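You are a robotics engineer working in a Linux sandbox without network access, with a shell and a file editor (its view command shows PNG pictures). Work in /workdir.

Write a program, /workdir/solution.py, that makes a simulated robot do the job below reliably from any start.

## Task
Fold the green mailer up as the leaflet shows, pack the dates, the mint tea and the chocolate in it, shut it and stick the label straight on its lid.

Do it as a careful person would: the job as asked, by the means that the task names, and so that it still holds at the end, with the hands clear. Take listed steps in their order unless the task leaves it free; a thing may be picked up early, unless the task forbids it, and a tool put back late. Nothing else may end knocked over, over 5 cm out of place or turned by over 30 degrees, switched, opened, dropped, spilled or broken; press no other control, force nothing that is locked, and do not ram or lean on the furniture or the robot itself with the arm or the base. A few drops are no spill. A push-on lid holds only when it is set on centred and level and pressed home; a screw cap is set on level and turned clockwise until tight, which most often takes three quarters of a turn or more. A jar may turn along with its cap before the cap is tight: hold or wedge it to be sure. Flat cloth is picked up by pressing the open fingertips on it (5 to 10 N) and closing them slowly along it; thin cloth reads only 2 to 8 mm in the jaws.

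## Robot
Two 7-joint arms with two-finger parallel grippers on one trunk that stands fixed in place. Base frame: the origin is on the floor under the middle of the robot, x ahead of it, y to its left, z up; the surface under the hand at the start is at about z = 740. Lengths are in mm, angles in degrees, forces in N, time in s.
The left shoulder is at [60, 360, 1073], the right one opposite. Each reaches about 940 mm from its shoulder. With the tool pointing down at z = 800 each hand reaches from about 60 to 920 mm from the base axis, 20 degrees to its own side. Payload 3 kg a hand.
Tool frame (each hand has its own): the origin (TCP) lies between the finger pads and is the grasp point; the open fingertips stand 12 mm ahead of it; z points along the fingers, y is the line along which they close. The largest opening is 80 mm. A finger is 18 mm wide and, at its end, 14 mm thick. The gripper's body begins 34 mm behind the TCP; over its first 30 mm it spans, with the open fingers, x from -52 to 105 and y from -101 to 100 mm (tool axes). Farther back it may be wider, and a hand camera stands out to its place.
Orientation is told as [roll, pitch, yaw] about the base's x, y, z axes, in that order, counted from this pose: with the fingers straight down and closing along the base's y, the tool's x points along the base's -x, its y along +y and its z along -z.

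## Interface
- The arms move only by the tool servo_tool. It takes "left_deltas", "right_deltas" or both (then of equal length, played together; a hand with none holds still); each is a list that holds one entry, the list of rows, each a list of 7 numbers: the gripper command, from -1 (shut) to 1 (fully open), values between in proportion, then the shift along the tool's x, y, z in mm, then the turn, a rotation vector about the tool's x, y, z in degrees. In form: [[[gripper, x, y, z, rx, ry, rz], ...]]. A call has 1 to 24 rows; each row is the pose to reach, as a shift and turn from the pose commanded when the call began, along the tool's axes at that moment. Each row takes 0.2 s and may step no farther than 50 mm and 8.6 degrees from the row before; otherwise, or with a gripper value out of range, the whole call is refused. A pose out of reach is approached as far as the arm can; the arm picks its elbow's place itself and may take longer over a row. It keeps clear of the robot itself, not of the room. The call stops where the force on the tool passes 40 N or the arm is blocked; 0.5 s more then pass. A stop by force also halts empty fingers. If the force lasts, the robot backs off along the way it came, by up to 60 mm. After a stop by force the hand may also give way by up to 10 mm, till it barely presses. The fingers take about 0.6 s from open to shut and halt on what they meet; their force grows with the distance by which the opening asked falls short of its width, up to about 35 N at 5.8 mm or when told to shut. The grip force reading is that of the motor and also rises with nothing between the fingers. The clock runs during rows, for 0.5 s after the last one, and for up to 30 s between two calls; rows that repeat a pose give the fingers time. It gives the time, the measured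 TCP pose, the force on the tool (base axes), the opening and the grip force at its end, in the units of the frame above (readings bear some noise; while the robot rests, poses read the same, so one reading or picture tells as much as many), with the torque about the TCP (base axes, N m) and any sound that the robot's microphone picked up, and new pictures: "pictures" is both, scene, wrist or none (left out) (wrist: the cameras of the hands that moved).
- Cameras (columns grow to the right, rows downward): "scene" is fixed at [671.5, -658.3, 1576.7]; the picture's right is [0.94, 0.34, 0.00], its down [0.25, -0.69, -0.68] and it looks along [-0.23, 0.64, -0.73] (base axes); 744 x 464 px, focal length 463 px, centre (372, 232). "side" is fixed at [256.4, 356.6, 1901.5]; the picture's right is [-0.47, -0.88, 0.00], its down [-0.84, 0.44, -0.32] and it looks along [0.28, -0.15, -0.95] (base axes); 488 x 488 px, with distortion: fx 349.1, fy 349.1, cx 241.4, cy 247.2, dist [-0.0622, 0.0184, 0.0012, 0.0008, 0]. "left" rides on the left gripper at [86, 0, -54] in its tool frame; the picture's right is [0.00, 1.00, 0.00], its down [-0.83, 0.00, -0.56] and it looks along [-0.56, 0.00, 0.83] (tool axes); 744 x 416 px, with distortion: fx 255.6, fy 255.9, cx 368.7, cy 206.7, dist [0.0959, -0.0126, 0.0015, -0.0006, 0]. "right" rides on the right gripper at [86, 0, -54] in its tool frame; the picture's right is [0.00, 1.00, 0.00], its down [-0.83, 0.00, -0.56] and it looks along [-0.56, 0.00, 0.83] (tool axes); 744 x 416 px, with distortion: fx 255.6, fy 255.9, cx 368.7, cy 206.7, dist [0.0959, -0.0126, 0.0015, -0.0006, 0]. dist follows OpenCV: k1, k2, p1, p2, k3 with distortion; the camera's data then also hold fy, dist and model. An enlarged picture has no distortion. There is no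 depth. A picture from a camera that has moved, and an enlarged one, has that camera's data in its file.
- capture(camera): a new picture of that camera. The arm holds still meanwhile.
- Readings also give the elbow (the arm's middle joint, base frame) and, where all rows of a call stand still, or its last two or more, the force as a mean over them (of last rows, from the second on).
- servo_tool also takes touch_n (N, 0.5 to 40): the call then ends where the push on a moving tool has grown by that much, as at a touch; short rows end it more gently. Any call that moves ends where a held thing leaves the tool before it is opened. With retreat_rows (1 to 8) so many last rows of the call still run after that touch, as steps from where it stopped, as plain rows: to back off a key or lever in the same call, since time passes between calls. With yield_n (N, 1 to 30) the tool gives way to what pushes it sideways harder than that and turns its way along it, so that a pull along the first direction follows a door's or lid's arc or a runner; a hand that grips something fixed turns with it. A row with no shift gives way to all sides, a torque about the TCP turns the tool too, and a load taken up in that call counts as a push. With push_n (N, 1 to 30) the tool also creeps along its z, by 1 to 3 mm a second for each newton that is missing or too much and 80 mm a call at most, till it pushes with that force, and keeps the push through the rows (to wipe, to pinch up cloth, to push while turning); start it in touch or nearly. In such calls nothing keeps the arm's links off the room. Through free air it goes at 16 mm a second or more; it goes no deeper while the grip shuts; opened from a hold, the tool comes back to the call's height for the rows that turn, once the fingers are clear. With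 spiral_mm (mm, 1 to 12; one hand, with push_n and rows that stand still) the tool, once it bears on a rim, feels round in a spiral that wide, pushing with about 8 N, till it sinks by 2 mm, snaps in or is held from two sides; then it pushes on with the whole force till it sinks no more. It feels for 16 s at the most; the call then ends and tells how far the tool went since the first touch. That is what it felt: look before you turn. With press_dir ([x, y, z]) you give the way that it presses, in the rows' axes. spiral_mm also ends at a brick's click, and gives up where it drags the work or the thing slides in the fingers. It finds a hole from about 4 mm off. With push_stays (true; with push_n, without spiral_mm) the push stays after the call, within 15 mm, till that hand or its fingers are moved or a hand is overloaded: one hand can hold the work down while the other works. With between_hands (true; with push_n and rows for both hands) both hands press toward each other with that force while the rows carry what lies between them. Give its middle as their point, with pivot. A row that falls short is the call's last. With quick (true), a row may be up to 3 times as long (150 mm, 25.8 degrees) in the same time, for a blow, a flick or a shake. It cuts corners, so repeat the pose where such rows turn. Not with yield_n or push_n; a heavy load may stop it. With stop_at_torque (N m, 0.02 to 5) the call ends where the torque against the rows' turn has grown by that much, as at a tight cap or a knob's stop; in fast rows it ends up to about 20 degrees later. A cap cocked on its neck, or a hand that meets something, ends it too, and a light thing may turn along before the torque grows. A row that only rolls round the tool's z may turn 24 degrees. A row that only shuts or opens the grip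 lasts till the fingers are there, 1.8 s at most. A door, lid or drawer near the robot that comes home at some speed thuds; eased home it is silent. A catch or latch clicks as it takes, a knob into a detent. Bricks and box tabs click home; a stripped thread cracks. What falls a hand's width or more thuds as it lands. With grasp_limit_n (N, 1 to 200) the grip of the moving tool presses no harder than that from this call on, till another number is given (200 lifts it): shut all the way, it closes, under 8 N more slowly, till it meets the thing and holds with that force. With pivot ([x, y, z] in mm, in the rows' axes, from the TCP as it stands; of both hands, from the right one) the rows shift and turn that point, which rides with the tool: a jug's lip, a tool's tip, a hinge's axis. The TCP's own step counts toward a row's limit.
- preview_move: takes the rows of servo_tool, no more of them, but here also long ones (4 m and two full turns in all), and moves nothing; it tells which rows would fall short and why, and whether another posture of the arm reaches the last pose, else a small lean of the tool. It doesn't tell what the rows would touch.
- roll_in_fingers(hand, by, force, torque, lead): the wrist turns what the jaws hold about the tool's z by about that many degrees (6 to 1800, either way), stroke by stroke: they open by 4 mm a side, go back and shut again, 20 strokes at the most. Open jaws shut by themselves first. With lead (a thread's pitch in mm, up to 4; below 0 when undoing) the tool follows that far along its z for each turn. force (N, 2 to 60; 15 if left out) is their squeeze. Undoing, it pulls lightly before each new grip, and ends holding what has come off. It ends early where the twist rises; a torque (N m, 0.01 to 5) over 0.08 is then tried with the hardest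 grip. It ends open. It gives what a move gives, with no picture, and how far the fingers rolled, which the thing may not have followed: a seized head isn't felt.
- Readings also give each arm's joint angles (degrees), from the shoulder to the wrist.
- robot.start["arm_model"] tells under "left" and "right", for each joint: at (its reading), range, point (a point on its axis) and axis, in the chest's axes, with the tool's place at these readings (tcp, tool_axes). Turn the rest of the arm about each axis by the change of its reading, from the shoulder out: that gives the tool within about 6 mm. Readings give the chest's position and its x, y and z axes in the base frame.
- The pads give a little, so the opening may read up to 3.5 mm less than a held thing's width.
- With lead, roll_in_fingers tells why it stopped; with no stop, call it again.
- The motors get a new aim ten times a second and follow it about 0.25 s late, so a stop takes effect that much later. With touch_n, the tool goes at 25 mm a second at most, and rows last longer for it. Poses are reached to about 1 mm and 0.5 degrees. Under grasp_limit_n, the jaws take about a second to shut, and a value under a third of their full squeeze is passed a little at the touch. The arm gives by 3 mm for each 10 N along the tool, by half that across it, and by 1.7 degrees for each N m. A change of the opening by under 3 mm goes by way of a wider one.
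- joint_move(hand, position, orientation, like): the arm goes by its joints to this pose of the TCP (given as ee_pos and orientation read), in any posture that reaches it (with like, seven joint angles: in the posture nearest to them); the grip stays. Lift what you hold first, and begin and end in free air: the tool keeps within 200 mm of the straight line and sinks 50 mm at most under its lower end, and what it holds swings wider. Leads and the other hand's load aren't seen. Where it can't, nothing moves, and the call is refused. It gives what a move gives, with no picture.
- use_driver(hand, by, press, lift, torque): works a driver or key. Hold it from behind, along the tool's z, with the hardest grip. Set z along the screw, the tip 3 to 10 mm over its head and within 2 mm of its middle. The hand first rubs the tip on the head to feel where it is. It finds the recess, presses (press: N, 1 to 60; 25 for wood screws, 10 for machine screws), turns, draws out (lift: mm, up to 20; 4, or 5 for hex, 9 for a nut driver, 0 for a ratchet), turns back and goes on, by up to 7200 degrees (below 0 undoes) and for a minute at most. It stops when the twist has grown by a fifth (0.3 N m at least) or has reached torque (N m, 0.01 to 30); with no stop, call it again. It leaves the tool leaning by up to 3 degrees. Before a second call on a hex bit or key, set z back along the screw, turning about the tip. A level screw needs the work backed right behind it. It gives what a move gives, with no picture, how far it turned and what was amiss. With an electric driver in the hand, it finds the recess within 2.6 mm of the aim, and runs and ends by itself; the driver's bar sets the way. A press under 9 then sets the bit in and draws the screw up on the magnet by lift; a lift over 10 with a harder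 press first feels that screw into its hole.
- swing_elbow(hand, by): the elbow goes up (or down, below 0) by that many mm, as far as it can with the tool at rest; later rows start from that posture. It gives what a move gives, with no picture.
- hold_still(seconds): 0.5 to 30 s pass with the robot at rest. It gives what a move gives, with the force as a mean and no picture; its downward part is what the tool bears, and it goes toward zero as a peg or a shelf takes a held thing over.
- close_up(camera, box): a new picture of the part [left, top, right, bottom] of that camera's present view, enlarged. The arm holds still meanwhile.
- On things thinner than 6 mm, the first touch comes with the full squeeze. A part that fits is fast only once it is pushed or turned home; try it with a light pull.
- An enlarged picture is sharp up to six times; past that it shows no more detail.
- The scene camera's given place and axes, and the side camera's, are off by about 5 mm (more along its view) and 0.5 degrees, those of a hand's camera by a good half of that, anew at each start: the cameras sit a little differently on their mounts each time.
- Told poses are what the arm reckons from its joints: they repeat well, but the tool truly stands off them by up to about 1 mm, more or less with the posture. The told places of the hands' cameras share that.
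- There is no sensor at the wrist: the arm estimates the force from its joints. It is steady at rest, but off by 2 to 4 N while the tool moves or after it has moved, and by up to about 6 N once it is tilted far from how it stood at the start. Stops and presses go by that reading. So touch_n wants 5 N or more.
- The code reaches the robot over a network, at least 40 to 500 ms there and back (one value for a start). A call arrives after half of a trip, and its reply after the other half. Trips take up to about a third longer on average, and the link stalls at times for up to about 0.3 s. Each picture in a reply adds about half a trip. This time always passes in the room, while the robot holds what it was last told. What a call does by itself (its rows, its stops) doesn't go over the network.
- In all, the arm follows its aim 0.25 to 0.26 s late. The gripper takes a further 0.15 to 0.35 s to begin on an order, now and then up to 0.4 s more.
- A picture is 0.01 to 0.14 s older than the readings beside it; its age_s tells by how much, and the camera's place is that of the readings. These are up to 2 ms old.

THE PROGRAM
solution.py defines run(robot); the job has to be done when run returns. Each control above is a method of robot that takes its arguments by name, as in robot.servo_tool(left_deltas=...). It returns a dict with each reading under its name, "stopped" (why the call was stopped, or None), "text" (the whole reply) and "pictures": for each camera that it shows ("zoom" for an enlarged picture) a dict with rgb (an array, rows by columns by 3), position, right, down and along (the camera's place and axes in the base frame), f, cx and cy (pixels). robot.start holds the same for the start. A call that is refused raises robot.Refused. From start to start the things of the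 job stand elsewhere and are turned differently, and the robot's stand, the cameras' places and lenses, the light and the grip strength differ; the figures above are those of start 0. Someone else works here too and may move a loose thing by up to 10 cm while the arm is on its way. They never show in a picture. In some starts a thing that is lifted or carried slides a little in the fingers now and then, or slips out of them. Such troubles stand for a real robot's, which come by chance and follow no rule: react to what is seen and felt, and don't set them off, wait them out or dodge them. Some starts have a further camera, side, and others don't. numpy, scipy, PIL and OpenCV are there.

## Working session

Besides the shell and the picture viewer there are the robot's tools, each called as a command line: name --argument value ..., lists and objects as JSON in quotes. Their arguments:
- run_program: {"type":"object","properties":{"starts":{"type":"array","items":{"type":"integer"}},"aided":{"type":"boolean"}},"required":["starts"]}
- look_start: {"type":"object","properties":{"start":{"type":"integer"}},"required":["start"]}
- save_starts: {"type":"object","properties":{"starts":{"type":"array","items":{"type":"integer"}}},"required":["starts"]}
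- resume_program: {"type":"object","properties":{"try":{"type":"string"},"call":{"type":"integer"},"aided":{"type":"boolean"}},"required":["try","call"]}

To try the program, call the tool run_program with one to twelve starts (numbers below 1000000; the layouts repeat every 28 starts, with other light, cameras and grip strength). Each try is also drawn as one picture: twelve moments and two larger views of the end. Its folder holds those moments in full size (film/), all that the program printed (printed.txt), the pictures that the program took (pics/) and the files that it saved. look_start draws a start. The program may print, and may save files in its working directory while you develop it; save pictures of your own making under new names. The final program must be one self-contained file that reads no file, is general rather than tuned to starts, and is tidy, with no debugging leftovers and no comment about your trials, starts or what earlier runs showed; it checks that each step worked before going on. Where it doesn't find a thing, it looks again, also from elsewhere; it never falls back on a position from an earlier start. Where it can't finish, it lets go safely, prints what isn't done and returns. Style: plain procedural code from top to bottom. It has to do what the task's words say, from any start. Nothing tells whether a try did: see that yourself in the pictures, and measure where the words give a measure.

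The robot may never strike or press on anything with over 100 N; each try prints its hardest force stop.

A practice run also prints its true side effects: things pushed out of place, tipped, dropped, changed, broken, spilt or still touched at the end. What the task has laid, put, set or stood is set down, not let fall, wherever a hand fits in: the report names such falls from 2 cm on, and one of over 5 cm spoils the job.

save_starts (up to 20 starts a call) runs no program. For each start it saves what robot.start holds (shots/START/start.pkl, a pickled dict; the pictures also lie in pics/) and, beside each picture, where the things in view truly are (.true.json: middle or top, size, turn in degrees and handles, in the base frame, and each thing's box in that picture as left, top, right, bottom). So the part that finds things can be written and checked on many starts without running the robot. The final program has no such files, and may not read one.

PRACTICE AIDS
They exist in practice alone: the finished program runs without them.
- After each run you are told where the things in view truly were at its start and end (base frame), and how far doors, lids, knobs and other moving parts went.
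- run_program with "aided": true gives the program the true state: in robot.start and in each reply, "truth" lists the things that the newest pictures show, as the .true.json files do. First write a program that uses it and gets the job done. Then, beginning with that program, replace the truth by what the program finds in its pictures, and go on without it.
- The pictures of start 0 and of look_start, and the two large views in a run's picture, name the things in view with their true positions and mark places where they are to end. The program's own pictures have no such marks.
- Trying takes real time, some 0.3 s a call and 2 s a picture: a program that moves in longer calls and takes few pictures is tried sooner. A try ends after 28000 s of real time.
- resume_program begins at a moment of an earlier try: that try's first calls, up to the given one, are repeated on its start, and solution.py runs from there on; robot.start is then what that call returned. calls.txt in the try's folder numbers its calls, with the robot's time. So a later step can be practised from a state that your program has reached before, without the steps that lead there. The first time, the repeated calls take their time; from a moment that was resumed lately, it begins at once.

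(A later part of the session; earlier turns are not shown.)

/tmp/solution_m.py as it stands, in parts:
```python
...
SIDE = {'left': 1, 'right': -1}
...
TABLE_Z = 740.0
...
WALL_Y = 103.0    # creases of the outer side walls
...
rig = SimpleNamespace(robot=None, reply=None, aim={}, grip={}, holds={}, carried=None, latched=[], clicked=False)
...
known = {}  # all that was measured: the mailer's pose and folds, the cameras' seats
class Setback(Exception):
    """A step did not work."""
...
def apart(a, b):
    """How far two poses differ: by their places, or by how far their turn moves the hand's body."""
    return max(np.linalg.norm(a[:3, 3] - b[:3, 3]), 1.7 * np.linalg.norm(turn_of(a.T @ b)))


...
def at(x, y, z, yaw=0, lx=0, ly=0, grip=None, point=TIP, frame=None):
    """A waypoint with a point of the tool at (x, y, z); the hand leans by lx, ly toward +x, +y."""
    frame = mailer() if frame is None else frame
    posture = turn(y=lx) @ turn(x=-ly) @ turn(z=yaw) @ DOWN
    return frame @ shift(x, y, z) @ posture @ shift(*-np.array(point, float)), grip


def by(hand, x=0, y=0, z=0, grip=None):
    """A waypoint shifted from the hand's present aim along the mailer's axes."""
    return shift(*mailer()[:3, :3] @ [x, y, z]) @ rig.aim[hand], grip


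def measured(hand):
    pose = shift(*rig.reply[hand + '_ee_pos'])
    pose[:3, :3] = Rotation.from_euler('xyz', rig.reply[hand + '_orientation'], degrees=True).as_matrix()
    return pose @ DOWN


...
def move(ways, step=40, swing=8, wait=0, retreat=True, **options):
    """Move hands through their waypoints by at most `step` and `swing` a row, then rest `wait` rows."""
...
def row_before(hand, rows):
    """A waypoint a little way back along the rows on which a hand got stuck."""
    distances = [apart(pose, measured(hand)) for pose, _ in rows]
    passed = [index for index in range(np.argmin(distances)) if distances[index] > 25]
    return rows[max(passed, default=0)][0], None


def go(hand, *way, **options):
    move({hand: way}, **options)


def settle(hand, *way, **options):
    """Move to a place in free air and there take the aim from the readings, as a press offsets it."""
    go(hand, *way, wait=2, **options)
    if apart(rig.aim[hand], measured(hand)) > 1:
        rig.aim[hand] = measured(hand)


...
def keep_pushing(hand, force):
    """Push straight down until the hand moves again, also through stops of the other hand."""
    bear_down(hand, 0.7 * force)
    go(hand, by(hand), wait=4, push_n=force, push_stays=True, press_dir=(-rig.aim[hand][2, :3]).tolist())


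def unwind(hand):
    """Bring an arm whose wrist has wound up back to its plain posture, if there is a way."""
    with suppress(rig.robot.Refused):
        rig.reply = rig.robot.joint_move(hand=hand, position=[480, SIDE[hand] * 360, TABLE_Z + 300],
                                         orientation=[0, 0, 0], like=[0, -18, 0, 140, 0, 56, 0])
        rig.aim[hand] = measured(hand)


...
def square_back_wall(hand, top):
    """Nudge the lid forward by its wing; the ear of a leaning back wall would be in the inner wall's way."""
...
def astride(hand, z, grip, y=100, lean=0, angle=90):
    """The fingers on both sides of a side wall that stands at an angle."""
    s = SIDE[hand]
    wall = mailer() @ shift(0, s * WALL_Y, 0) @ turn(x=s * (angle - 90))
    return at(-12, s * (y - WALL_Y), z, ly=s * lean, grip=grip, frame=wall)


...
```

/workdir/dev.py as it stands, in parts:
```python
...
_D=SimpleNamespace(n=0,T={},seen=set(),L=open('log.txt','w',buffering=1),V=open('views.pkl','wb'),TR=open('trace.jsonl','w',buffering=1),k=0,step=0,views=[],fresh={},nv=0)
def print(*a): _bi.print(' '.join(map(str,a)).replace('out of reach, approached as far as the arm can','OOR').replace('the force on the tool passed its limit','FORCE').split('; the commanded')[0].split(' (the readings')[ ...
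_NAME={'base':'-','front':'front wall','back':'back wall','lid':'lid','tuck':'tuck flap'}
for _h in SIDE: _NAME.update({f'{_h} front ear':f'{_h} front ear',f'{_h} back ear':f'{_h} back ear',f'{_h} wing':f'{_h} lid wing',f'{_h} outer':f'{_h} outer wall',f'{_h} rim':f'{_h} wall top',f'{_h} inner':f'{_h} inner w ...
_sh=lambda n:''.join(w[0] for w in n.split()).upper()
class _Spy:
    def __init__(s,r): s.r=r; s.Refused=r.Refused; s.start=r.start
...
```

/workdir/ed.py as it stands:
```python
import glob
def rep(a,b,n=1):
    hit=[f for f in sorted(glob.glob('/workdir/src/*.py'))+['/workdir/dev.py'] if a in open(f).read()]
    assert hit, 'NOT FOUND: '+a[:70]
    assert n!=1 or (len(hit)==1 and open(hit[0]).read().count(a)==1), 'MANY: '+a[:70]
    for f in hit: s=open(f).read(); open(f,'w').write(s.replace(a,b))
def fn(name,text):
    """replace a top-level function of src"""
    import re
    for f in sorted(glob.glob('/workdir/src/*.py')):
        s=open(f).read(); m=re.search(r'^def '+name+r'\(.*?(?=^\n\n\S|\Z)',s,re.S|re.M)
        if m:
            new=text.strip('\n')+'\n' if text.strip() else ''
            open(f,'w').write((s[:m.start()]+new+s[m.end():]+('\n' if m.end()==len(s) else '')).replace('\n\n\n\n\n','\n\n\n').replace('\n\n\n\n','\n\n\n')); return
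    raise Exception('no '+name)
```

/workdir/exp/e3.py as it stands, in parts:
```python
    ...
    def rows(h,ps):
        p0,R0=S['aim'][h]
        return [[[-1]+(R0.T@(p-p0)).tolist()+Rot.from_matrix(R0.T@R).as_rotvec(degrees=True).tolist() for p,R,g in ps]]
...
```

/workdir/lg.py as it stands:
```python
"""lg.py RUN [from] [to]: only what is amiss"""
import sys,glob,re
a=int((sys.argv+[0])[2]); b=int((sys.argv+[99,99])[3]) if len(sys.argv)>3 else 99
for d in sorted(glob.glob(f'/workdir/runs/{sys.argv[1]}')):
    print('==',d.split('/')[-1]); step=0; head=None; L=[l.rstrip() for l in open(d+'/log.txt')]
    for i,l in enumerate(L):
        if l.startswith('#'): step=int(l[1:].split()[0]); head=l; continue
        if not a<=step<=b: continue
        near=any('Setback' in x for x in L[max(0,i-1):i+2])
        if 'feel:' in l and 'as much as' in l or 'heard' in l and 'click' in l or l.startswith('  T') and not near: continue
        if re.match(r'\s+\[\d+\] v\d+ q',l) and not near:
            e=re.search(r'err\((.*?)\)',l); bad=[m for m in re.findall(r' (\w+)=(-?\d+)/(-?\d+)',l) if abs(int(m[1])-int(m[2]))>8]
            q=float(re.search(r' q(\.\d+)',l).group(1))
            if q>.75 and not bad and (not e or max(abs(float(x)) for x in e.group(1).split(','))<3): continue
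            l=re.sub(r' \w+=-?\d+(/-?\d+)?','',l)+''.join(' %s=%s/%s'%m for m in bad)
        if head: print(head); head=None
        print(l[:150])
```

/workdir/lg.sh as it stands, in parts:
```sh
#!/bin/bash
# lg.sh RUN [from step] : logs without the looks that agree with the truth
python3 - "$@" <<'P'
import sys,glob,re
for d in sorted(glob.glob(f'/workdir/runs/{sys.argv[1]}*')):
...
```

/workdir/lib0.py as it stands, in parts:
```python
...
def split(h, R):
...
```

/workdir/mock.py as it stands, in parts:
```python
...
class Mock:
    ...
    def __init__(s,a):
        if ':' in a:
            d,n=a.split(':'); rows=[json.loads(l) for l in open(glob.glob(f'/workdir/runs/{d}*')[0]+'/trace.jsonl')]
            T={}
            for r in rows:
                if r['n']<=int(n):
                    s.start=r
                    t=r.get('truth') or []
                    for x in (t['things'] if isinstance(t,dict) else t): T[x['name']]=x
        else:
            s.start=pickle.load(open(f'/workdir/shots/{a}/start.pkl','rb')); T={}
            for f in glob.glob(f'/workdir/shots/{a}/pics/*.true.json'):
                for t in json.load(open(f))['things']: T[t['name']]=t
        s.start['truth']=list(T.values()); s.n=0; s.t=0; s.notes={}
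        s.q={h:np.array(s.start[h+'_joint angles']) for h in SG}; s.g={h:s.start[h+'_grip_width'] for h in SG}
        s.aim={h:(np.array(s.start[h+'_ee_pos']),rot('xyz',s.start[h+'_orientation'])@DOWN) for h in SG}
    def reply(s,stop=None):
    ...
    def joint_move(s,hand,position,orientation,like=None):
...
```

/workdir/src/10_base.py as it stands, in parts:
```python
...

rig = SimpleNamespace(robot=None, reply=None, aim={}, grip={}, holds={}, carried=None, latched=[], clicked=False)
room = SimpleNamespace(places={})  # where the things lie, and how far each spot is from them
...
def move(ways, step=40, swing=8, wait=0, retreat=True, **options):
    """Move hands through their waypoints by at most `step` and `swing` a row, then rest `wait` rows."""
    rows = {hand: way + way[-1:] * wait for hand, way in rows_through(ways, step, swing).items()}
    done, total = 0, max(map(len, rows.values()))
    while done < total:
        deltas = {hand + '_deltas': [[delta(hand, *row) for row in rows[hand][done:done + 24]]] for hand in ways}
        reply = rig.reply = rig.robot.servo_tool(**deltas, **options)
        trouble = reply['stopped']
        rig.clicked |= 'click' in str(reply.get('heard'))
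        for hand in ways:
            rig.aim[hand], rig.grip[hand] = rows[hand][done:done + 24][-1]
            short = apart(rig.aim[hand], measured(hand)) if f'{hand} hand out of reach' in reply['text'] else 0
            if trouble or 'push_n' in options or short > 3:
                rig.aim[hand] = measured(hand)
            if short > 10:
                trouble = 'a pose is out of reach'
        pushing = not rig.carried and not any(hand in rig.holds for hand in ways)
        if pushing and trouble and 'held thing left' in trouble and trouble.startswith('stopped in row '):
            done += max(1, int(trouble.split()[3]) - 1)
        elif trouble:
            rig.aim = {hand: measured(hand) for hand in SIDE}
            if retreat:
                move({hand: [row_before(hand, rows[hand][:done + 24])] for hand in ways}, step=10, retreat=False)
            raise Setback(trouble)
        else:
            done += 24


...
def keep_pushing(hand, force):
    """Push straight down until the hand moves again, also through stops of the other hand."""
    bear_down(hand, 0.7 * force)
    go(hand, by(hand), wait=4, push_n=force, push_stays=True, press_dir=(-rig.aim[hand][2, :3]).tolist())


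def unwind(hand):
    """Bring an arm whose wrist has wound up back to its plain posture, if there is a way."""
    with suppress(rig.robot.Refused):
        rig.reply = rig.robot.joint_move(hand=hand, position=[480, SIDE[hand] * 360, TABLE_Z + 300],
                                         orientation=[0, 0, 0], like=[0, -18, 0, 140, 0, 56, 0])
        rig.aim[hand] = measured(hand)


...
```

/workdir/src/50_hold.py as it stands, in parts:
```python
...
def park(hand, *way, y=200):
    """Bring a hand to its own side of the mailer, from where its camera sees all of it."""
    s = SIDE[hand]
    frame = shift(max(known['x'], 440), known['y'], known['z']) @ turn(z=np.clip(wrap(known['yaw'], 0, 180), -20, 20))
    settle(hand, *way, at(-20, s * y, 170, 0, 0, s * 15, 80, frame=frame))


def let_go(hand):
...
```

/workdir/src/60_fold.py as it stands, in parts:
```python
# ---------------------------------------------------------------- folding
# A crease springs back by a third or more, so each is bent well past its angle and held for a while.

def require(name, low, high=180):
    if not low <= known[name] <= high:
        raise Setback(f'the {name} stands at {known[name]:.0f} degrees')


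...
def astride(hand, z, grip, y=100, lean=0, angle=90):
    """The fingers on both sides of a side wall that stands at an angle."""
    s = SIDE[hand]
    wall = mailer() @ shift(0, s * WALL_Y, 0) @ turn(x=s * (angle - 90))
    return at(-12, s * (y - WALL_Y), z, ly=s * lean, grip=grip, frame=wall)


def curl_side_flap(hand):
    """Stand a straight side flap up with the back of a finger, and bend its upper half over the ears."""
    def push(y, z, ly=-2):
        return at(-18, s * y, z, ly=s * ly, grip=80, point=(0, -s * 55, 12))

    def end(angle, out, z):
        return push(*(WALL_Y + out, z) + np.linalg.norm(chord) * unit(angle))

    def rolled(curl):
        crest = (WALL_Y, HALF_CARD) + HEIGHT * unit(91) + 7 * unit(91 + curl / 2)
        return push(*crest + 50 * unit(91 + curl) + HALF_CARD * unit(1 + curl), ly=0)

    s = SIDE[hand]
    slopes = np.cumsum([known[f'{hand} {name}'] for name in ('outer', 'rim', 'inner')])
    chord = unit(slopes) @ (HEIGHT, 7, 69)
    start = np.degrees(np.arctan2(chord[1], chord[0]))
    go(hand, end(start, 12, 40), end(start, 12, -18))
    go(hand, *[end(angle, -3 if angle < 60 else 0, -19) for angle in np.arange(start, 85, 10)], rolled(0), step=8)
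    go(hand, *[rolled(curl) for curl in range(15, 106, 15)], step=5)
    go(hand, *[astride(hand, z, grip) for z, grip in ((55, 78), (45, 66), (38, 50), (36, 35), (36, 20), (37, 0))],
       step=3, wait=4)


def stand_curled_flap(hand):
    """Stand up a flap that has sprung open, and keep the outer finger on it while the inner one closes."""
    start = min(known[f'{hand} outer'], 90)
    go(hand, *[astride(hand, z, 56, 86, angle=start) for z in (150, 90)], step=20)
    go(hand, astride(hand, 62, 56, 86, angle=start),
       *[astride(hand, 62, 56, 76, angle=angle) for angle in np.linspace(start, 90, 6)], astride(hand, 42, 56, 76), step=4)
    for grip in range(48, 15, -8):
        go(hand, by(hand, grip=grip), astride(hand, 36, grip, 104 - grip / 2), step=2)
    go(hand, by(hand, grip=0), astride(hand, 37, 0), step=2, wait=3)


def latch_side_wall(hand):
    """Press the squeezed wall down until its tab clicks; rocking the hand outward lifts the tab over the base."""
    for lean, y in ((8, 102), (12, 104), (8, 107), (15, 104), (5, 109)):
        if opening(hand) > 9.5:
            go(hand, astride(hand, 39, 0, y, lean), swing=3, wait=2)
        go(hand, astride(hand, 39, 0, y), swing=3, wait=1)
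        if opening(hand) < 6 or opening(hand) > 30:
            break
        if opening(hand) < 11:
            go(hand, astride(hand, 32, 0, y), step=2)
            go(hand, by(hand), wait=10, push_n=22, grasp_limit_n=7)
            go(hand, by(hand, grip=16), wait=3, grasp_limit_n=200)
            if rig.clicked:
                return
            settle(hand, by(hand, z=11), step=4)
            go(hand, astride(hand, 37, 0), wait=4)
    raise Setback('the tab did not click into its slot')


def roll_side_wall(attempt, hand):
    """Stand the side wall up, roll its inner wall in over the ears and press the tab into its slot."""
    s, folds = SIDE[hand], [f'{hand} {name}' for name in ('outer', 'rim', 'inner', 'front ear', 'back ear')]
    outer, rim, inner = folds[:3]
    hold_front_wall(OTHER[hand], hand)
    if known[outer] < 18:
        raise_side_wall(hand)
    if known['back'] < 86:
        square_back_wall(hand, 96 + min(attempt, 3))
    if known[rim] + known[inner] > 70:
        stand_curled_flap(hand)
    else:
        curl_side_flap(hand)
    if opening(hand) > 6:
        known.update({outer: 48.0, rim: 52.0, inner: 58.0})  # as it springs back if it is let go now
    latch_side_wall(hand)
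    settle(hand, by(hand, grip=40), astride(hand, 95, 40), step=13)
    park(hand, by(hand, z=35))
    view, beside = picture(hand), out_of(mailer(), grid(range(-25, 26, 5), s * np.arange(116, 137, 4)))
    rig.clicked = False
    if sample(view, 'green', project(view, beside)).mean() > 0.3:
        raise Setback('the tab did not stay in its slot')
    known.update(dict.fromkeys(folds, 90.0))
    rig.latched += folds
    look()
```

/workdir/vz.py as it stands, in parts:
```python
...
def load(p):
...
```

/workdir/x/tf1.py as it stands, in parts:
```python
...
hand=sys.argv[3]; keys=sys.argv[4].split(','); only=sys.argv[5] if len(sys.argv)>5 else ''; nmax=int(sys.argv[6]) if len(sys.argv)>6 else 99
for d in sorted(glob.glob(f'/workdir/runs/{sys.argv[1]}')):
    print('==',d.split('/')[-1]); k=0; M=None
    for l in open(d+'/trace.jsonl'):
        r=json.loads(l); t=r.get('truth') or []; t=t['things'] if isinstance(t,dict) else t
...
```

```bash
cd /workdir; python3 lg.py '073*' | grep -v "^  label v\|v7 err\|^#0 \|held thing left\|^The mailer\|^#2[012]" | cut -c1-170 | awk '/^==/{n=0} n++<26'
```

```text
== 073_start1
#1 [13] t=18 raising the front wall
  ![25] ['raise_front_wall:911', 'lift_by_edge:886'] stopped in row 2 (left hand): FORCE at 40 N
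Setback in raising the front wall: stopped in row 2 (left hand): FORCE at 40 N
  [34] v13 q.99(447) (439,56,19) err(0.0,-0.0,-0.2)
#6 [132] t=256 folding the left ears
#9 [208] t=410 folding the right ears
#10 [241] t=478 rolling the right wall in
  ![259] ['roll_side_wall:1124', 'curl_side_flap:1078'] stopped in row 17 (left hand): FORCE at 40 N
Setback in rolling the right wall in: stopped in row 17 (left hand): FORCE at 40 N
  T RFE=90 RBE=90 RO=90 RR=63 RI=117
  [269] v72 q.74(212 B RBE RO RI)>.74(212 B RBE RO RI)>.97(419) (464,145,10) err(0.9,0.2,-0.2) RBE=33/85 RI=40/62
  [272] v74 q.93(252 RFE) (464,145,10) err(0.7,0.1,-0.2) RI=40/62
  ![290] ['roll_side_wall:1122', 'stand_curled_flap:1090'] stopped in row 2 (left hand): FORCE at 40 N
Setback in rolling the right wall in: stopped in row 2 (left hand): FORCE at 40 N
  T RR=68 RI=112
  [300] v78 q.94(403) (464,147,11) err(0.5,0.9,0.6) RI=41/63
  [334] v87 q.91(163 RW) (468,149,12) err(1.1,1.5,0.7) B=91/82 RW=6/53
#11 [335] t=664 folding the right wing
  [344] v89 q.98(179) (466,147,11) err(0.3,1.2,0.8) RW=105/68
#12 [345] t=693 changing hands
  [353] v91 q.88(241) (457,146,11) err(1.3,1.0,0.6) RW=106/68 RI=90/99
#13 [354] t=705 folding the tuck flap
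  [358] v93 q.83(190 B L T) (457,146,10) err(0.7,1.0,0.5) L=-5/-22
  [368] v95 q.90(177 L RW) (481,-0,-5) err(0.9,0.8,0.2) B=72/82 RW=106/68
  [374] v97 q.72(170 L RW)>.72(170 L RW) (483,-1,-4) err(2.1,-0.1,-0.3) tilt5 RW=106/65 RI=90/99
== 073_start10
#9 [202] t=481 folding the right ears
  [206] v62 q.94(222) (498,33,-7) err(3.2,-2.7,0.1)
#10 [234] t=564 rolling the right wall in
  [249] v70 q.96(231 RFE) (493,91,-15) err(-0.0,-1.3,0.4) B=89/88 RO=36 RI=4/1
Setback in rolling the right wall in: FORCED
  T RFE=90 RBE=90 RO=90 RR=70 RI=111
  [262] v72 q.76(219 RO RR RI)>.94(391) (494,89,-15) err(1.5,-1.3,0.0) RI=60/109
The label lies 1.1 degrees off square.
END t= 1259.5
== 073_start11
#9 [185] t=418 folding the right ears
The label lies 1.3 degrees off square.
END t= 1080.7
== 073_start12
#6 [113] t=246 folding the left ears
  [116] v39 q.84(253) (538,-99,-8) err(4.1,-1.8,0.0)
  [134] v43 q.75(62 B) (544,-102,-9) err(3.7,-2.0,0.4)
#7 [142] t=309 rolling the left wall in
  [163] v49 q.88(198 LFE) (543,-101,-8) err(0.7,-3.1,-0.4)
  [177] v52 q.88(152) (544,-102,-8) err(1.8,-3.6,-0.5)
#10 [219] t=483 rolling the right wall in
  [233] v64 q.97(233) (534,89,-5) err(0.3,-0.1,0.3) B=87/87 RO=35 RI=4/1
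Setback in rolling the right wall in: FORCED
  T RFE=89 RBE=89 RO=89 RR=81 RI=87
  [246] v66 q.91(341 RI)>.89(336 RO RR) (535,85,-5) err(1.3,-2.3,-0.1) RI=58/47
  [250] v68 q.89(223) (539,87,-5) err(5.5,0.5,-0.2)
  [260] v70 q.90(181 RI) (531,89,-5) err(0.4,0.2,0.4) RI=57/46
#13 [301] t=667 folding the tuck flap
  [305] v79 q.92(258) (536,90,-5) err(3.8,0.8,-0.6)
#14 [340] t=749 folding the left wing
  [350] v89 q.95(285) (534,-33,5) err(2.0,-3.5,-0.1) tilt1
#15 [351] t=782 opening the lid wide
  [360] v91 q.95(325) (535,-33,4) err(1.2,-4.5,0.3) tilt1
The label lies 0.4 degrees off square.
END t= 1122.0
== 073_start13
#2 [34] t=73 raising the back wall
  [42] v17 q.81(134 F RO) (558,12,-28) err(3.1,-2.4,-0.1)
  ![432] ['stick_label:1419'] ['right hand OOR: row 17 (row 17: joint 6 at its end (1 is at the shoulder); short by 16.0 mm and 0.0 degrees)']
Setback in sticking the label on: a pose is out of reach
  [442] v116 q.91(254) (461,-50,5) err(0.4,0.3,0.1)
  [444] v118 q.91(256) (461,-50,5) err(0.5,0.4,0.1)
Setback in sticking the label on: the label is not where it should be
  [460] v123 q.91(256) (461,-50,5) err(0.5,0.3,0.1)
  ![468] ['stick_label:1418', 'take_label:1387'] ['right hand OOR: row 2 (row 2: joint 1 at its end (1 is at the shoulder); short by 33.0 mm and 0.0 d
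Setback in sticking the label on: a pose is out of reach
  [478] v129 q.91(258) (462,-50,5) err(0.5,0.3,0.1)
  ![482] ['stick_label:1418', 'take_label:1387'] ['right hand OOR: row 12 (row 12: the arm is stretched; short by 22.0 mm and 1.0 degrees)']
Setback in sticking the label on: a pose is out of reach
Not done: sticking the label on; pressing the labe
END t= 1194.4
== 073_start15
#6 [110] t=237 folding the left ears
The label lies 1.4 degrees off square.
END t= 983.4
== 073_start16
#6 [127] t=306 folding the left ears
#9 [201] t=483 folding the right ears
The label lies 0.8 degrees off square.
END t= 1188.9
== 073_start17
#7 [156] t=342 rolling the left wall in
  ![182] ['roll_side_wall:1127', 'latch_side_wall:1611', 'latch_side_wall:1097'] stopped in row 1 (right hand): FORCE at 40 N
Setback in rolling the left wall in: stopped in row 1 (right hand): FORCE at 40 N
  T B=86 LBE=90 LO=90 LR=67 LI=113 RBE=-10
  [196] v59 q.88(247 RO) (497,32,-8) err(3.0,-0.7,-0.2)
#10 [276] t=603 rolling the right wall in
  [291] v78 q.96(227) (483,141,-10) err(0.1,0.5,0.5) B=87/86 RO=35 RI=4/1
Setback in rolling the right wall in: FORCED
  T RFE=89 RBE=89 RO=90 RR=80 RI=89
The label lies 1.4 degrees off square.
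END t= 1212.3
== 073_start19
#3 [70] t=140 folding the back wall
  [78] v31 q.91(187 RO) (507,29,-1) err(3.2,-0.9,-0.6) tilt8
#6 [126] t=277 folding the left ears
#9 [198] t=436 folding the right ears
#15 [310] t=698 opening the lid wide
  ![311] ['open_lid:1205'] stopped in row 10 (left hand): the arm was blocked
  ![312] ['open_lid:1205'] stopped in row 2 (left hand): the arm was blocked
Setback in opening the lid wide: stopped in row 2 (left hand): the arm was blocked
  ![315] ['clear_away:1595', 'clear_away:1491', 'let_go:760'] stopped in row 3 (left hand): the arm was blocked
The label lies 1.5 degrees off square.
END t= 1078.4
== 073_start4
#1 [13] t=18 raising the front wall
  ![25] ['raise_front_wall:911', 'lift_by_edge:885'] stopped in row 12 (right hand): FORCE at 40 N
Setback in raising the front wall: stopped in row 12 (right hand): FORCE at 40 N
  [34] v13 q.99(449) (583,-25,-21) err(0.4,1.5,0.1)
#3 [109] t=193 folding the back wall
  [117] v43 q.92(234 RFE) (502,30,-1) err(-0.2,2.0,0.3) tilt9 F=72/61
#6 [166] t=320 folding the left ears
  [169] v57 q.89(280 RFE) (542,-52,-13) err(3.8,0.4,0.2)
#9 [238] t=467 folding the right ears
  [242] v74 q.93(279 F) (549,-50,-13) err(4.7,-1.6,-1.3)
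The label lies 1.4 degrees off square.
END t= 1057.0
== 073_start7
#13 [266] t=576 folding the tuck flap
  [270] v73 q.86(192) (467,99,-10) err(6.5,-0.1,-0.7)
The label lies 0.7 degrees off square.
END t= 1022.1
== 073_start8
#13 [289] t=615 folding the tuck flap
  [293] v79 q.76(113 LO) (473,170,0) err(5.4,1.9,0.0)
The label lies 1.5 degrees off square.
END t= 1051.5
```

```bash
cd /workdir && python3 tf.py 073_start1 10 left,right FW,BW,L,RLW,ROW,RWT,RIW,box '' 300 | awk '$1>=256 && $1<=260 || $1>=273 && $1<=276 || $1>=288 && $1<=291 || $1>=305' | grep -v ' \(219\|225\|741\|237\) ' | sed 's/ box//; s/\.0//g' | cut -c1-175; ./lg.sh 073_start1 | sed -n '/^#11/,$p' | grep -v 'q\.' | cut -c1-150 | head -30
```

```text
== 073_start1
256 1075 (-55,59,51)g2 F(-1,1,16) (-18,-290,72)g80 F(-0,0,2) FW=87 BW=87 RWT=1 RIW=1  [461, 149] 10 0
257 1076 (-55,60,51)g2 F(-1,-0,17) (-17,-158,131)g80 F(-1,-1,2) FW=86 RLW=5 ROW=82 RWT=10 RIW=11  [461, 149] 10 0
258 1077 (-55,60,51)g2 F(-2,0,19) (-18,-103,68)g80 F(-2,0,4) FW=86 ROW=89 RWT=88 RIW=18  [461, 149] 10 0
259 1078 (-55,59,51)g2 F(0,0,2) (-12,-100,39)g9 F(-3,3,2) FW=86 ROW=90 RWT=69 RIW=111  [462, 148] 10 0
260 1078 (-56,65,55)g3 F(-4,2,13) (-12,-95,59)g10 F(2,1,-8) FW=86 ROW=90 RWT=63 RIW=117  [462, 140] 8 6
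273 794 (-55,60,51)g56 F(-1,-0,2) (-20,-196,169)g80 F(-1,-0,1) FW=86 BW=87 RLW=5 RWT=52 RIW=62  [463, 145] 10 0
274 796 (-54,60,52)g2 F(-0,-0,0) (-21,-195,169)g80 F(-1,0,1) FW=86 BW=87 RLW=5 RWT=52 RIW=62  [464, 145] 10 0
288 1089 (-55,60,52)g2 F(-1,5,16) (-11,-93,36)g24 F(-2,1,1) FW=86 ROW=90 RWT=72 RIW=89  [465, 147] 10 0
289 1089 (-56,60,52)g2 F(-1,6,19) (-13,-97,36)g16 F(-1,2,0) FW=86 ROW=89 RWT=75 RIW=97  [466, 147] 10 0
290 1090 (-55,60,52)g2 F(-1,3,5) (-13,-100,36)g9 F(-1,1,2) FW=86 ROW=90 RWT=68 RIW=112  [466, 147] 10 0
291 1090 (-54,60,52)g2 F(1,4,1) (-14,-100,36)g9 F(-2,-3,2) FW=86 ROW=90 RWT=68 RIW=112  [466, 148] 11 0
305 796 (-55,60,52)g2 F(-0,0,2) (-22,-201,170)g80 F(-2,0,1) FW=86 BW=87 RLW=5 RWT=52  [464, 147] 11 0
308 742 (-54,60,51)g2 F(0,3,17) (-21,-200,170)g80 F(-2,1,1) FW=87 BW=87 RLW=5 RWT=52  [464, 147] 11 0
311 1044 (-54,60,51)g2 F(-0,3,17) (95,-133,115)g2 F(-1,-0,1) FW=87 RLW=5 RWT=52 RIW=63  [464, 147] 11 0
312 1045 (-56,59,51)g2 F(-1,3,17) (57,-132,117)g2 F(-1,-0,2) FW=88 RLW=13 RWT=52 RIW=63  [464, 147] 10 2
313 1046 (-55,59,51)g2 F(-0,3,17) (84,-188,177)g2 F(-1,1,-1) FW=88 BW=90 L=1 RLW=6  [464, 147] 10 1
314 742 (-55,59,51)g2 F(-0,0,16) (-13,-280,170)g80 F(-1,1,2) FW=88 BW=90 L=1  [464, 147] 10 1
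317 1085 (-54,60,51)g2 F(-0,0,17) (-11,-147,80)g55 F(-1,-2,2) FW=88 RLW=6 ROW=50 RWT=52 RIW=63  [464, 147] 11 1
318 1086 (-55,60,51)g2 F(1,2,17) (-22,-81,64)g56 F(-4,-2,5) FW=86 ROW=87 RWT=51 RIW=62  [469, 151] 14 0
319 1086 (-55,60,51)g2 F(1,3,17) (-22,-77,42)g56 F(-5,1,6) FW=86 ROW=90 RWT=59 RIW=70  [469, 151] 14 0
320 1089 (-55,59,51)g2 F(1,5,17) (-22,-83,36)g46 F(-2,0,1) FW=86 ROW=90 RWT=64 RIW=77  [469, 152] 14 0
321 1089 (-55,60,51)g2 F(2,6,17) (-22,-87,36)g40 F(-5,1,2) FW=86 ROW=88 RWT=66 RIW=80  [469, 152] 14 0
322 1089 (-55,60,51)g2 F(1,7,18) (-22,-90,36)g32 F(-4,2,1) FW=86 ROW=88 RWT=70 RIW=84  [469, 152] 14 0
323 1089 (-55,60,51)g2 F(2,6,17) (-22,-95,36)g24 F(-5,1,1) FW=86 ROW=89 RWT=72 RIW=90  [469, 152] 14 0
324 1089 (-56,59,51)g2 F(2,6,17) (-21,-99,36)g17 F(-5,1,1) FW=86 ROW=89 RWT=73 RIW=100  [469, 152] 13 0
325 1090 (-56,60,51)g2 F(3,2,19) (-22,-100,36)g9 F(-5,3,2) FW=86 ROW=90 RWT=69 RIW=111  [469, 150] 13 0
326 1098 (-55,60,51)g2 F(3,3,20) (-22,-100,37)g9 F(-5,6,-1) FW=86 ROW=90 RWT=68 RIW=112  [469, 149] 13 0
327 1102 (-56,60,51)g2 F(4,-2,16) (-23,-100,36)g9 F(-12,2,13) FW=86 ROW=90 RWT=68 RIW=112  [470, 149] 13 0
328 1103 (-56,60,51)g2 F(4,-1,18) (-21,-100,31)g10 F(-10,1,20) FW=86 ROW=90 RWT=80 RIW=100 click [470, 149] 13 0
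329 1104 (-56,59,51)g2 F(3,-1,16) (-20,-101,31)g16 F(-4,-1,2) FW=86 ROW=90 RWT=80 RIW=99  [469, 149] 12 0
330 1128 (-56,59,51)g2 F(2,1,19) (-17,-102,86)g40 F(-3,1,1) FW=86 ROW=90 RWT=80 RIW=99  [468, 148] 12 0
331 742 (-57,58,51)g2 F(1,2,19) (-25,-200,170)g80 F(-2,1,0) FW=86 BW=82 RLW=53 RWT=80  [468, 148] 11 0
#11 [335] t=664 folding the right wing
  T L=-45 RW=68
#12 [345] t=693 changing hands
  T L=-22
#13 [354] t=705 folding the tuck flap
  T T=59 RW=65
#14 [393] t=783 folding the left wing
Setback in folding the left wing: the left wing stands at 90 degrees
  T LW=95 RR=84 RI=95
#15 [432] t=870 opening the lid wide
  T L=-56
#16 [442] t=895 packing the dates
  ![448] ['pack:1312', 'take_good:1286', 'feel:210'] stopped in row 13 (left hand): the force on the tool changed by as much as was asked
#17 [461] t=931 packing the mint tea
  ![467] ['pack:1312', 'take_good:1286', 'feel:210'] stopped in row 14 (left hand): the force on the tool changed by as much as was asked
  T RR=87
#18 [480] t=970 packing the chocolate
  ![486] ['pack:1312', 'take_good:1286', 'feel:210'] stopped in row 15 (left hand): the force on the tool changed by as much as was asked
  T RI=92
#20 [507] t=1023 shutting the lid
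  ![526] ['shut_lid:1350'] stopped in row 19 (left hand): FORCE at 48 N
  ![527] ['shut_lid:1350'] stopped in row 2 (left hand): the held thing left the tool
Setback in shutting the lid: stopped in row 19 (left hand): FORCE at 48 N
  T L=20 T=102 RW=51 RR=95 RI=85
  ![537] ['shut_lid:1344', 'hold_side_wall:859', 'press_on:777', 'approach:768'] stopped in row 16 (right hand): FORCE at 46 N
Setback in shutting the lid: stopped in row 16 (right hand): FORCE at 46 N
  T B=88 L=7 T=64 RW=62
  ![552] ['shut_lid:1344', 'hold_side_wall:857', 'hold_front_wall:842', 'slide:810', 'pinch_front_wall:794'] stopped in row 3 (left hand): FORCE at 47
Setback in shutting the lid: stopped in row 3 (left hand): FORCE at 47 N
  T L=23 T=114
```

```bash
cd /workdir && cat > jt.py <<'E'
"""jt.py RUN step hand where-substring [n]: joint angles"""
import json,sys,glob,numpy as np
h=sys.argv[3]
for d in sorted(glob.glob(f'/workdir/runs/{sys.argv[1]}')):
    k=0
    for l in open(d+'/trace.jsonl'):
        r=json.loads(l)
        if r['step']==int(sys.argv[2]) and r['where'] and sys.argv[4] in r['where'][-1] and k<int((sys.argv+[99])[5]):
            k+=1; print(d.split('/')[-1].replace('_start',':'),r['n'],r['where'][-1].split(':')[1],'box',int(r['known']['x']),int(r['known']['y']),np.int_(r[h+'_ee_pos']).tolist(),np.int_(r[h+'_joint angles']).tolist(),'elb',np.int_(r[h+'_elbow']).tolist())
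E
python3 jt.py '073*' 21 right stick_label:1419 1; python3 jt.py 073_start13 21 right _label 9;  python3 jt.py 073_start16 21 right _label 11; python3 - <<'E'
import pickle
S=pickle.load(open('/workdir/shots/0/start.pkl','rb')); print([j['range'] for j in S['arm_model']['right']['joints']] if 'joints' in S['arm_model']['right'] else S['arm_model']['right'])
E
```

```text
073:10 484 1419 box 491 28 [489, -18, 881] [-12, 22, 47, 134, 152, 24, -54] elb [239, -339, 1345]
073:11 436 1419 box 469 29 [468, -18, 881] [12, 13, 24, 138, 150, 29, -41] elb [198, -294, 1362]
073:12 471 1419 box 531 -24 [535, -74, 879] [18, 17, 3, 136, 116, 48, -22] elb [224, -300, 1349]
073:13 432 1419 box 461 -49 [462, -97, 916] [-56, 57, 76, 161, 4, -33, 55] elb [279, -547, 1226]
073:15 414 1419 box 473 47 [474, 0, 890] [9, 15, 28, 135, 151, 27, -42] elb [203, -295, 1359]
073:16 454 1419 box 481 -101 [484, -149, 880] [-40, 14, 56, 148, 116, 37, -33] elb [198, -388, 1368]
073:17 515 1419 box 484 138 [475, 90, 881] [92, 30, -43, 126, 163, 33, -17] elb [109, -148, 1317]
073:19 452 1419 box 537 49 [536, 1, 884] [-2, 25, 37, 124, 145, 21, -45] elb [258, -317, 1329]
073:4 488 1419 box 532 30 [530, -17, 882] [-3, 23, 37, 128, 145, 23, -45] elb [249, -321, 1336]
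073:7 438 1419 box 451 61 [451, 11, 881] [-6, 19, 43, 139, 143, 35, -43] elb [229, -322, 1350]
073:8 458 1419 box 433 17 [435, -29, 882] [96, 14, -56, 147, 145, 42, -24] elb [114, -230, 1366]
073:13 423 1417 box 461 -49 [458, -254, 917] [-93, 37, 96, 152, -37, 38, 30] elb [131, -550, 1329]
073:13 424 1387 box 461 -49 [558, -407, 956] [-77, 33, 78, 121, -33, 71, 19] elb [179, -526, 1328]
073:13 426 1397 box 461 -49 [458, -455, 877] [-110, 52, 64, 168, -23, -24, 25] elb [32, -639, 1238]
073:13 428 1399 box 461 -49 [467, -451, 825] [-100, 59, 53, 163, -22, -30, 19] elb [72, -663, 1192]
073:13 429 1400 box 461 -49 [498, -436, 823] [-92, 60, 54, 159, -18, -33, 21] elb [114, -661, 1187]
073:13 430 1401 box 461 -49 [498, -436, 847] [-95, 56, 58, 161, -17, -31, 23] elb [103, -652, 1210]
073:13 431 1402 box 461 -49 [494, -438, 907] [-106, 48, 71, 166, -17, -25, 31] elb [63, -626, 1263]
073:13 432 1419 box 461 -49 [462, -97, 916] [-56, 57, 76, 161, 4, -33, 55] elb [279, -547, 1226]
073:13 433 1419 box 461 -49 [469, -146, 918] [-65, 53, 77, 164, 2, -31, 53] elb [243, -567, 1247]
073:16 445 1417 box 481 -101 [478, -305, 916] [-99, 24, 98, 150, -16, 36, 8] elb [120, -494, 1365]
073:16 446 1387 box 481 -101 [592, -442, 956] [-64, 27, 61, 114, -25, 70, 9] elb [202, -490, 1336]
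073:16 448 1397 box 481 -101 [483, -478, 877] [-59, 3, 37, 154, 127, 37, -70] elb [145, -405, 1385]
073:16 450 1399 box 481 -101 [492, -476, 825] [-61, 17, 36, 149, 133, 36, -85] elb [179, -474, 1355]
073:16 451 1400 box 481 -101 [526, -467, 824] [-57, 21, 36, 144, 137, 33, -86] elb [195, -480, 1344]
073:16 452 1401 box 481 -101 [526, -467, 847] [-58, 16, 38, 145, 135, 32, -80] elb [182, -458, 1358]
073:16 453 1402 box 481 -101 [521, -468, 907] [-58, 1, 41, 150, 127, 32, -63] elb [143, -390, 1387]
073:16 454 1419 box 481 -101 [484, -149, 880] [-40, 14, 56, 148, 116, 37, -33] elb [198, -388, 1368]
073:16 456 1424 box 479 -102 [467, -153, 846] [-39, 21, 53, 147, 106, 34, -24] elb [227, -411, 1349]
073:16 457 1425 box 479 -102 [467, -153, 846] [-39, 21, 53, 147, 106, 34, -23] elb [228, -410, 1349]
073:16 458 1426 box 479 -102 [467, -153, 846] [-39, 21, 53, 147, 106, 34, -23] elb [228, -410, 1349]
{'at': [29.7, -2.28, 6.14, 126.79, 0.24, 55.46, 35.73], 'range': [[-164.0, 164.0], [-99.0, 99.0], [-164.0, 164.0], [6.0, 174.0], [-164.0, 164.0], [-33.0, 179.0], [-209.0, 119.0]], 'point': [[60.0, -360.0, 0.0], [60.0, -360.0, 0.0], [49.1, -366.2, 315.7], [115.9, -318.0, 319.0], [410.7, -105.9, 169.4], [410.7, -105.9, 169.4], [482.2, -54.6, 62.4]], 'axis': [[0.0, 0.0, 1.0], [-0.4955, 0.8686, 0.0], [-0.0346, -0.0197, 0.9992], [-0.5855, 0.8107, -0.0043], [0.6694, 0.4805, -0.5666], [-0.5835, 0.8121, -0.0008], [0.0008, -0.0004, -1.0]], 'slides': [False, False, False, False, False, False, False], 'tcp': [482.3, -54.6, -37.6], 'tool_axes': [[-1.0, 0.0005, -0.0008], [0.0005, 1.0, -0.0004], [0.0008, -0.0004, -1.0]]}
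```

```bash
cd /workdir && python3 jt.py '073*' 15 left open_lid:1205 1;  python3 jt.py '073_start19' 14 left '' | tail -5; python3 jt.py '073_start19' 15 left '' 8; python3 tf.py 073_start19 15 left,right box '' 6; python3 - <<'E'
import json
for l in open('/workdir/runs/073_start19/trace.jsonl'):
    r=json.loads(l)
    if r['n']==311: print(r['stopped'])
E
```

```text
073:1 433 1205 box 492 -4 [469, 157, 880] [-59, 46, 56, 141, 68, 56, -63] elb [253, 549, 1255]
073:10 367 1205 box 492 30 [473, 192, 881] [-16, 27, 10, 138, 82, 87, -68] elb [273, 407, 1316]
073:11 317 1205 box 470 29 [448, 191, 881] [-26, 26, 20, 143, 80, 83, -70] elb [259, 430, 1321]
073:12 352 1205 box 534 -33 [500, 126, 882] [-23, 30, 27, 136, 92, 75, -68] elb [282, 413, 1306]
073:13 315 1205 box 462 -49 [430, 110, 881] [-46, 36, 50, 147, 89, 62, -75] elb [265, 481, 1296]
073:15 297 1205 box 473 47 [452, 210, 881] [-26, 26, 17, 141, 77, 84, -68] elb [259, 433, 1321]
073:16 336 1205 box 481 -101 [448, 58, 881] [-30, 34, 44, 142, 99, 65, -76] elb [286, 428, 1299]
073:17 396 1205 box 485 139 [492, 303, 881] [-12, 33, -6, 124, 65, 102, -64] elb [296, 422, 1289]
073:19 311 1205 box 536 48 [515, 217, 888] [-79, 65, 71, 141, 22, 33, -27] elb [192, 638, 1182]
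073:4 370 1205 box 532 30 [512, 192, 881] [-29, 32, 24, 132, 77, 80, -63] elb [281, 445, 1297]
073:7 316 1205 box 452 59 [430, 221, 881] [-39, 26, 27, 145, 73, 81, -69] elb [243, 463, 1322]
073:8 339 1205 box 433 19 [400, 179, 881] [-41, 25, 35, 153, 83, 76, -75] elb [238, 455, 1330]
073:19 303 1164 box 535 47 [553, 116, 878] [-55, 64, 62, 127, 56, 43, 40] elb [292, 566, 1173]
073:19 304 1167 box 535 47 [579, 116, 874] [-52, 65, 60, 122, 55, 45, 42] elb [303, 557, 1167]
073:19 305 237 box 535 47 [579, 116, 874] [-52, 65, 60, 121, 55, 45, 42] elb [303, 557, 1167]
073:19 306 1169 box 535 47 [546, 210, 879] [-64, 58, 58, 128, 50, 54, 43] elb [247, 595, 1199]
073:19 307 742 box 535 47 [513, 250, 920] [-80, 7, 90, 145, 13, 32, -1] elb [148, 388, 1386]
073:19 311 1205 box 536 48 [515, 217, 888] [-79, 65, 71, 141, 22, 33, -27] elb [192, 638, 1182]
073:19 312 1205 box 536 48 [517, 218, 888] [-79, 65, 71, 141, 22, 34, -27] elb [192, 637, 1183]
073:19 314 755 box 536 48 [517, 218, 888] [-79, 65, 71, 141, 22, 33, -27] elb [191, 638, 1182]
073:19 315 760 box 536 48 [516, 217, 891] [-79, 64, 71, 141, 23, 33, -27] elb [191, 638, 1182]
073:19 316 760 box 536 48 [517, 218, 888] [-79, 65, 71, 141, 22, 34, -27] elb [191, 638, 1181]
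073:19 317 231 box 536 48 [479, 359, 1040] [-4, -20, 4, 144, 1, 55, -1] elb [28, 352, 1398]
073:19 318 760 box 536 48 [480, 359, 1040] [-4, -20, 4, 144, 1, 55, -1] elb [28, 352, 1398]
073:19 319 742 box 536 48 [480, 359, 1040] [-4, -20, 4, 144, 1, 55, -1] elb [28, 352, 1398]
== 073_start19
311 1205 (-16,157,145)g3 F(-1,2,2) (1,-101,83)g58 F(-1,-1,4)  box [535.0, 49.0] 1.0 0
312 1205 (-15,158,145)g3 F(-1,1,1) (1,-101,83)g58 F(-0,0,2)  box [535.0, 49.0] 1.0 0
314 755 (-15,158,145)g15 F(0,1,1) (1,-101,83)g58 F(-0,0,1)  box [535.0, 49.0] 1.0 0
315 760 (-15,157,148)g15 F(-2,2,1) (1,-101,83)g58 F(-1,-1,1)  box [535.0, 49.0] 1.0 0
316 760 (-15,158,145)g15 F(-1,3,1) (1,-101,83)g58 F(-1,-0,1)  box [535.0, 49.0] 1.0 0
317 231 (-50,311,289)g15 F(-2,-1,-0) (1,-102,83)g58 F(-1,-0,3)  box [535.0, 50.0] 1.0 0
stopped in row 10 (left hand): the arm was blocked; the commanded pose is now the measured one
```

```bash
cd /workdir && python3 - <<'E'
from ed import *
rep("carried=None, latched=[], clicked=False)","pushes={},\n                      carried=None, latched=[], clicked=False)")
rep("""        pushing = not rig.carried and not any(hand in rig.holds for hand in ways)
        if pushing and trouble and 'held thing left' in trouble and trouble.startswith('stopped in row '):
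            done += max(1, int(trouble.split()[3]) - 1)
        elif trouble:
            rig.aim = {hand: measured(hand) for hand in SIDE}
            if retreat:
                move({hand: [row_before(hand, rows[hand][:done + 24])] for hand in ways}, step=10, retreat=False)
            raise Setback(trouble)
        else:
            done += 24
""","""        if not trouble:
            done += 24
        elif trouble.startswith('stopped in row ') and got_over(trouble, ways):
            done += max(1, int(trouble.split()[3].strip(':')) - 1)
        else:
            rig.aim = {hand: measured(hand) for hand in SIDE}
            if retreat and any(f'({hand} hand)' in trouble for hand in ways):
                move({hand: [row_before(hand, rows[hand][:done + 24])] for hand in ways}, step=10, retreat=False)
            raise Setback(trouble)


def got_over(trouble, moving):
    \"\"\"Two stops do no harm: card that slides off a pushing hand, and a single jolt in the holding hand.\"\"\"
    for hand, force in rig.pushes.items():
        if hand not in moving and f'({hand} hand)' in trouble and 'force' in trouble:
            rig.aim[hand] = measured(hand)
            keep_pushing(hand, force)
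            del rig.pushes[hand]
            return True
    return 'held thing left' in trouble and not rig.carried and not any(hand in rig.holds for hand in moving)
""")
rep("""    done, total = 0, max(map(len, rows.values()))
""","""    done, total = 0, max(map(len, rows.values()))
    rig.pushes = {hand: force for hand, force in rig.pushes.items() if hand not in ways}
""")
rep("""press_dir=(-rig.aim[hand][2, :3]).tolist())
""","""press_dir=(-rig.aim[hand][2, :3]).tolist())
    rig.pushes[hand] = force
""")
rep('''def unwind(hand):
    """Bring an arm whose wrist has wound up back to its plain posture, if there is a way."""
    with suppress(rig.robot.Refused):
        rig.reply = rig.robot.joint_move(hand=hand, position=[480, SIDE[hand] * 360, TABLE_Z + 300],
                                         orientation=[0, 0, 0], like=[0, -18, 0, 140, 0, 56, 0])
        rig.aim[hand] = measured(hand)
''','''def unwind(hand, position, orientation):
    """Go to a pose with the arm in its plain posture, if there is a way."""
    with suppress(rig.robot.Refused):
        rig.reply = rig.robot.joint_move(hand=hand, position=list(position), orientation=list(orientation),
                                         like=[-SIDE[hand] * 10, 0, 0, 140, 0, 45, 0])
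        rig.aim[hand] = measured(hand)


def raise_elbow(hand):
    """Undo the drift of an arm's posture, which would lead its wrist into the stops later on."""
    if abs(rig.reply[hand + '_joint angles'][2]) > 30:
        with suppress(rig.robot.Refused):
            rig.reply = rig.robot.swing_elbow(hand=hand, by=200)
    _, pitch, twist, *_ = rig.reply[hand + '_joint angles']
    if abs(twist) > 30 and abs(pitch) < 20:
        unwind(hand, rig.reply[hand + '_ee_pos'], rig.reply[hand + '_orientation'])
''')
rep("                unwind(hand)\n","                unwind(hand, (480, SIDE[hand] * 360, TABLE_Z + 300), (0, 0, 0))\n")
rep("""    settle(hand, *way, at(-20, s * y, 170, 0, 0, s * 15, 80, frame=frame))
""","""    settle(hand, *way, at(-20, s * y, 170, 0, 0, s * 15, 80, frame=frame))
    raise_elbow(hand)
""")
rep("return at(-12, s * (y - WALL_Y), z,","return at(np.interp(angle, (74, 90), (-20, -12)), s * (y - WALL_Y), z,")
rep("""       step=3, wait=4)

""","""       step=3, wait=5, grasp_limit_n=WALL_GRIP)

""")
rep("go(hand, by(hand, grip=0), astride(hand, 37, 0), step=2, wait=3)","go(hand, by(hand, grip=0), astride(hand, 37, 0), step=2, wait=3, grasp_limit_n=WALL_GRIP)")
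rep("go(hand, by(hand, grip=16), wait=3, grasp_limit_n=200)","go(hand, by(hand, grip=16), wait=3, grasp_limit_n=WALL_GRIP)")
rep("astride(hand, 95, 40), step=13)","astride(hand, 95, 40), step=13, grasp_limit_n=200)")
rep("""held for a while.

def require""","""held for a while.

WALL_GRIP = 25  # a harder squeeze snaps a side wall shut with a jolt


def require""")
rep("""    if known['back'] < 86:
        square_back_wall(hand, 96 + min(attempt, 3))""","""    if known['back'] < 85:
        square_back_wall(hand, 96 + attempt // 2)""")
E
cat > x/jump.py <<'E'
import json,sys,glob,numpy as np
for d in sorted(glob.glob('/workdir/runs/'+sys.argv[1])):
    last={}
    for l in open(d+'/trace.jsonl'):
        r=json.loads(l); t=r.get('truth') or []; t=t['things'] if isinstance(t,dict) else t
        for x in t:
            n=x['name']
            if n.startswith('green mailer ') or 'centre' not in x: continue
            c=np.array(x['centre']); near=min(np.linalg.norm(c-r[h+'_ee_pos']) for h in('left','right'))
            if n in last and np.linalg.norm(c-last[n][0])>12 and (min(near,last[n][1])>(260 if 'mailer' in n else 75)) : print(d.split('/')[-1],r['n'],r['step'],r['where'][-1:],n,last[n][0],c)
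            last[n]=c,near
E
python3 x/jump.py '07[023]*' | head -20
cat > x/p.py <<'E'
_re=raise_elbow
def raise_elbow(hand):
    a=np.int_(rig.reply[hand+'_joint angles']).tolist(); n=_D.n; p=measured(hand); t=rig.reply['clock']; _re(hand)
    if _D.n>n: print('  elbow',hand,_D.n-n,a,np.int_(rig.reply[hand+'_joint angles']).tolist(),round(apart(p,measured(hand)),1),round(apart(rig.aim[hand],measured(hand)),1),round(rig.reply['clock']-t))
def _PATCH(): rig.pushes={}; rig.robot,rig.reply=_Spy(_R[0]),_R[0].start; raise_elbow('left'); raise_elbow('right')
_R=[]; _run2=run
def run(robot): _R.append(robot); _run2(robot)
E
python3 mk.py tries=1 from=073_start13:21 add=x/p.py
```

```text
072_start7 534 20 ['approach:766'] dates [413.  68. 751.] [433.  32. 752.]
072_start7 534 20 ['approach:766'] mint tea [416.  64. 767.] [436.  28. 768.]
072_start7 534 20 ['approach:766'] chocolate [415.  65. 783.] [435.  29. 784.]
072_start7 537 20 ['approach:766'] dates [433.  32. 752.] [443.  16. 753.]
072_start7 537 20 ['approach:766'] mint tea [436.  28. 768.] [446.  13. 769.]
072_start7 537 20 ['approach:766'] chocolate [435.  29. 784.] [446.  14. 785.]
072_start7 553 20 ['approach:766'] dates [456.  14. 751.] [468. -10. 755.]
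072_start7 553 20 ['approach:766'] mint tea [459.  10. 767.] [472. -13. 770.]
072_start7 553 20 ['approach:766'] chocolate [458.  11. 783.] [472. -12. 786.]
072_start7 556 20 ['approach:766'] dates [468. -10. 755.] [480. -15. 755.]
072_start7 556 20 ['approach:766'] mint tea [472. -13. 770.] [483. -18. 771.]
072_start7 556 20 ['approach:766'] chocolate [472. -12. 786.] [484. -17. 787.]
073_start1 520 20 ['shut_lid:1346'] dates [495.   0. 751.] [477.   6. 764.]
073_start1 520 20 ['shut_lid:1346'] mint tea [494.  -4. 767.] [477.   0. 780.]
073_start1 520 20 ['shut_lid:1346'] chocolate [494.  -4. 783.] [476.  -1. 796.]
073_start1 537 20 ['approach:768'] chocolate [459.   7. 783.] [471.  12. 783.]
073_start1 563 20 ['approach:768'] mint tea [471.  11. 767.] [481.  15. 774.]
073_start1 563 20 ['approach:768'] chocolate [478.  13. 783.] [494.  19. 788.]
resume 073_start13 call 420
```

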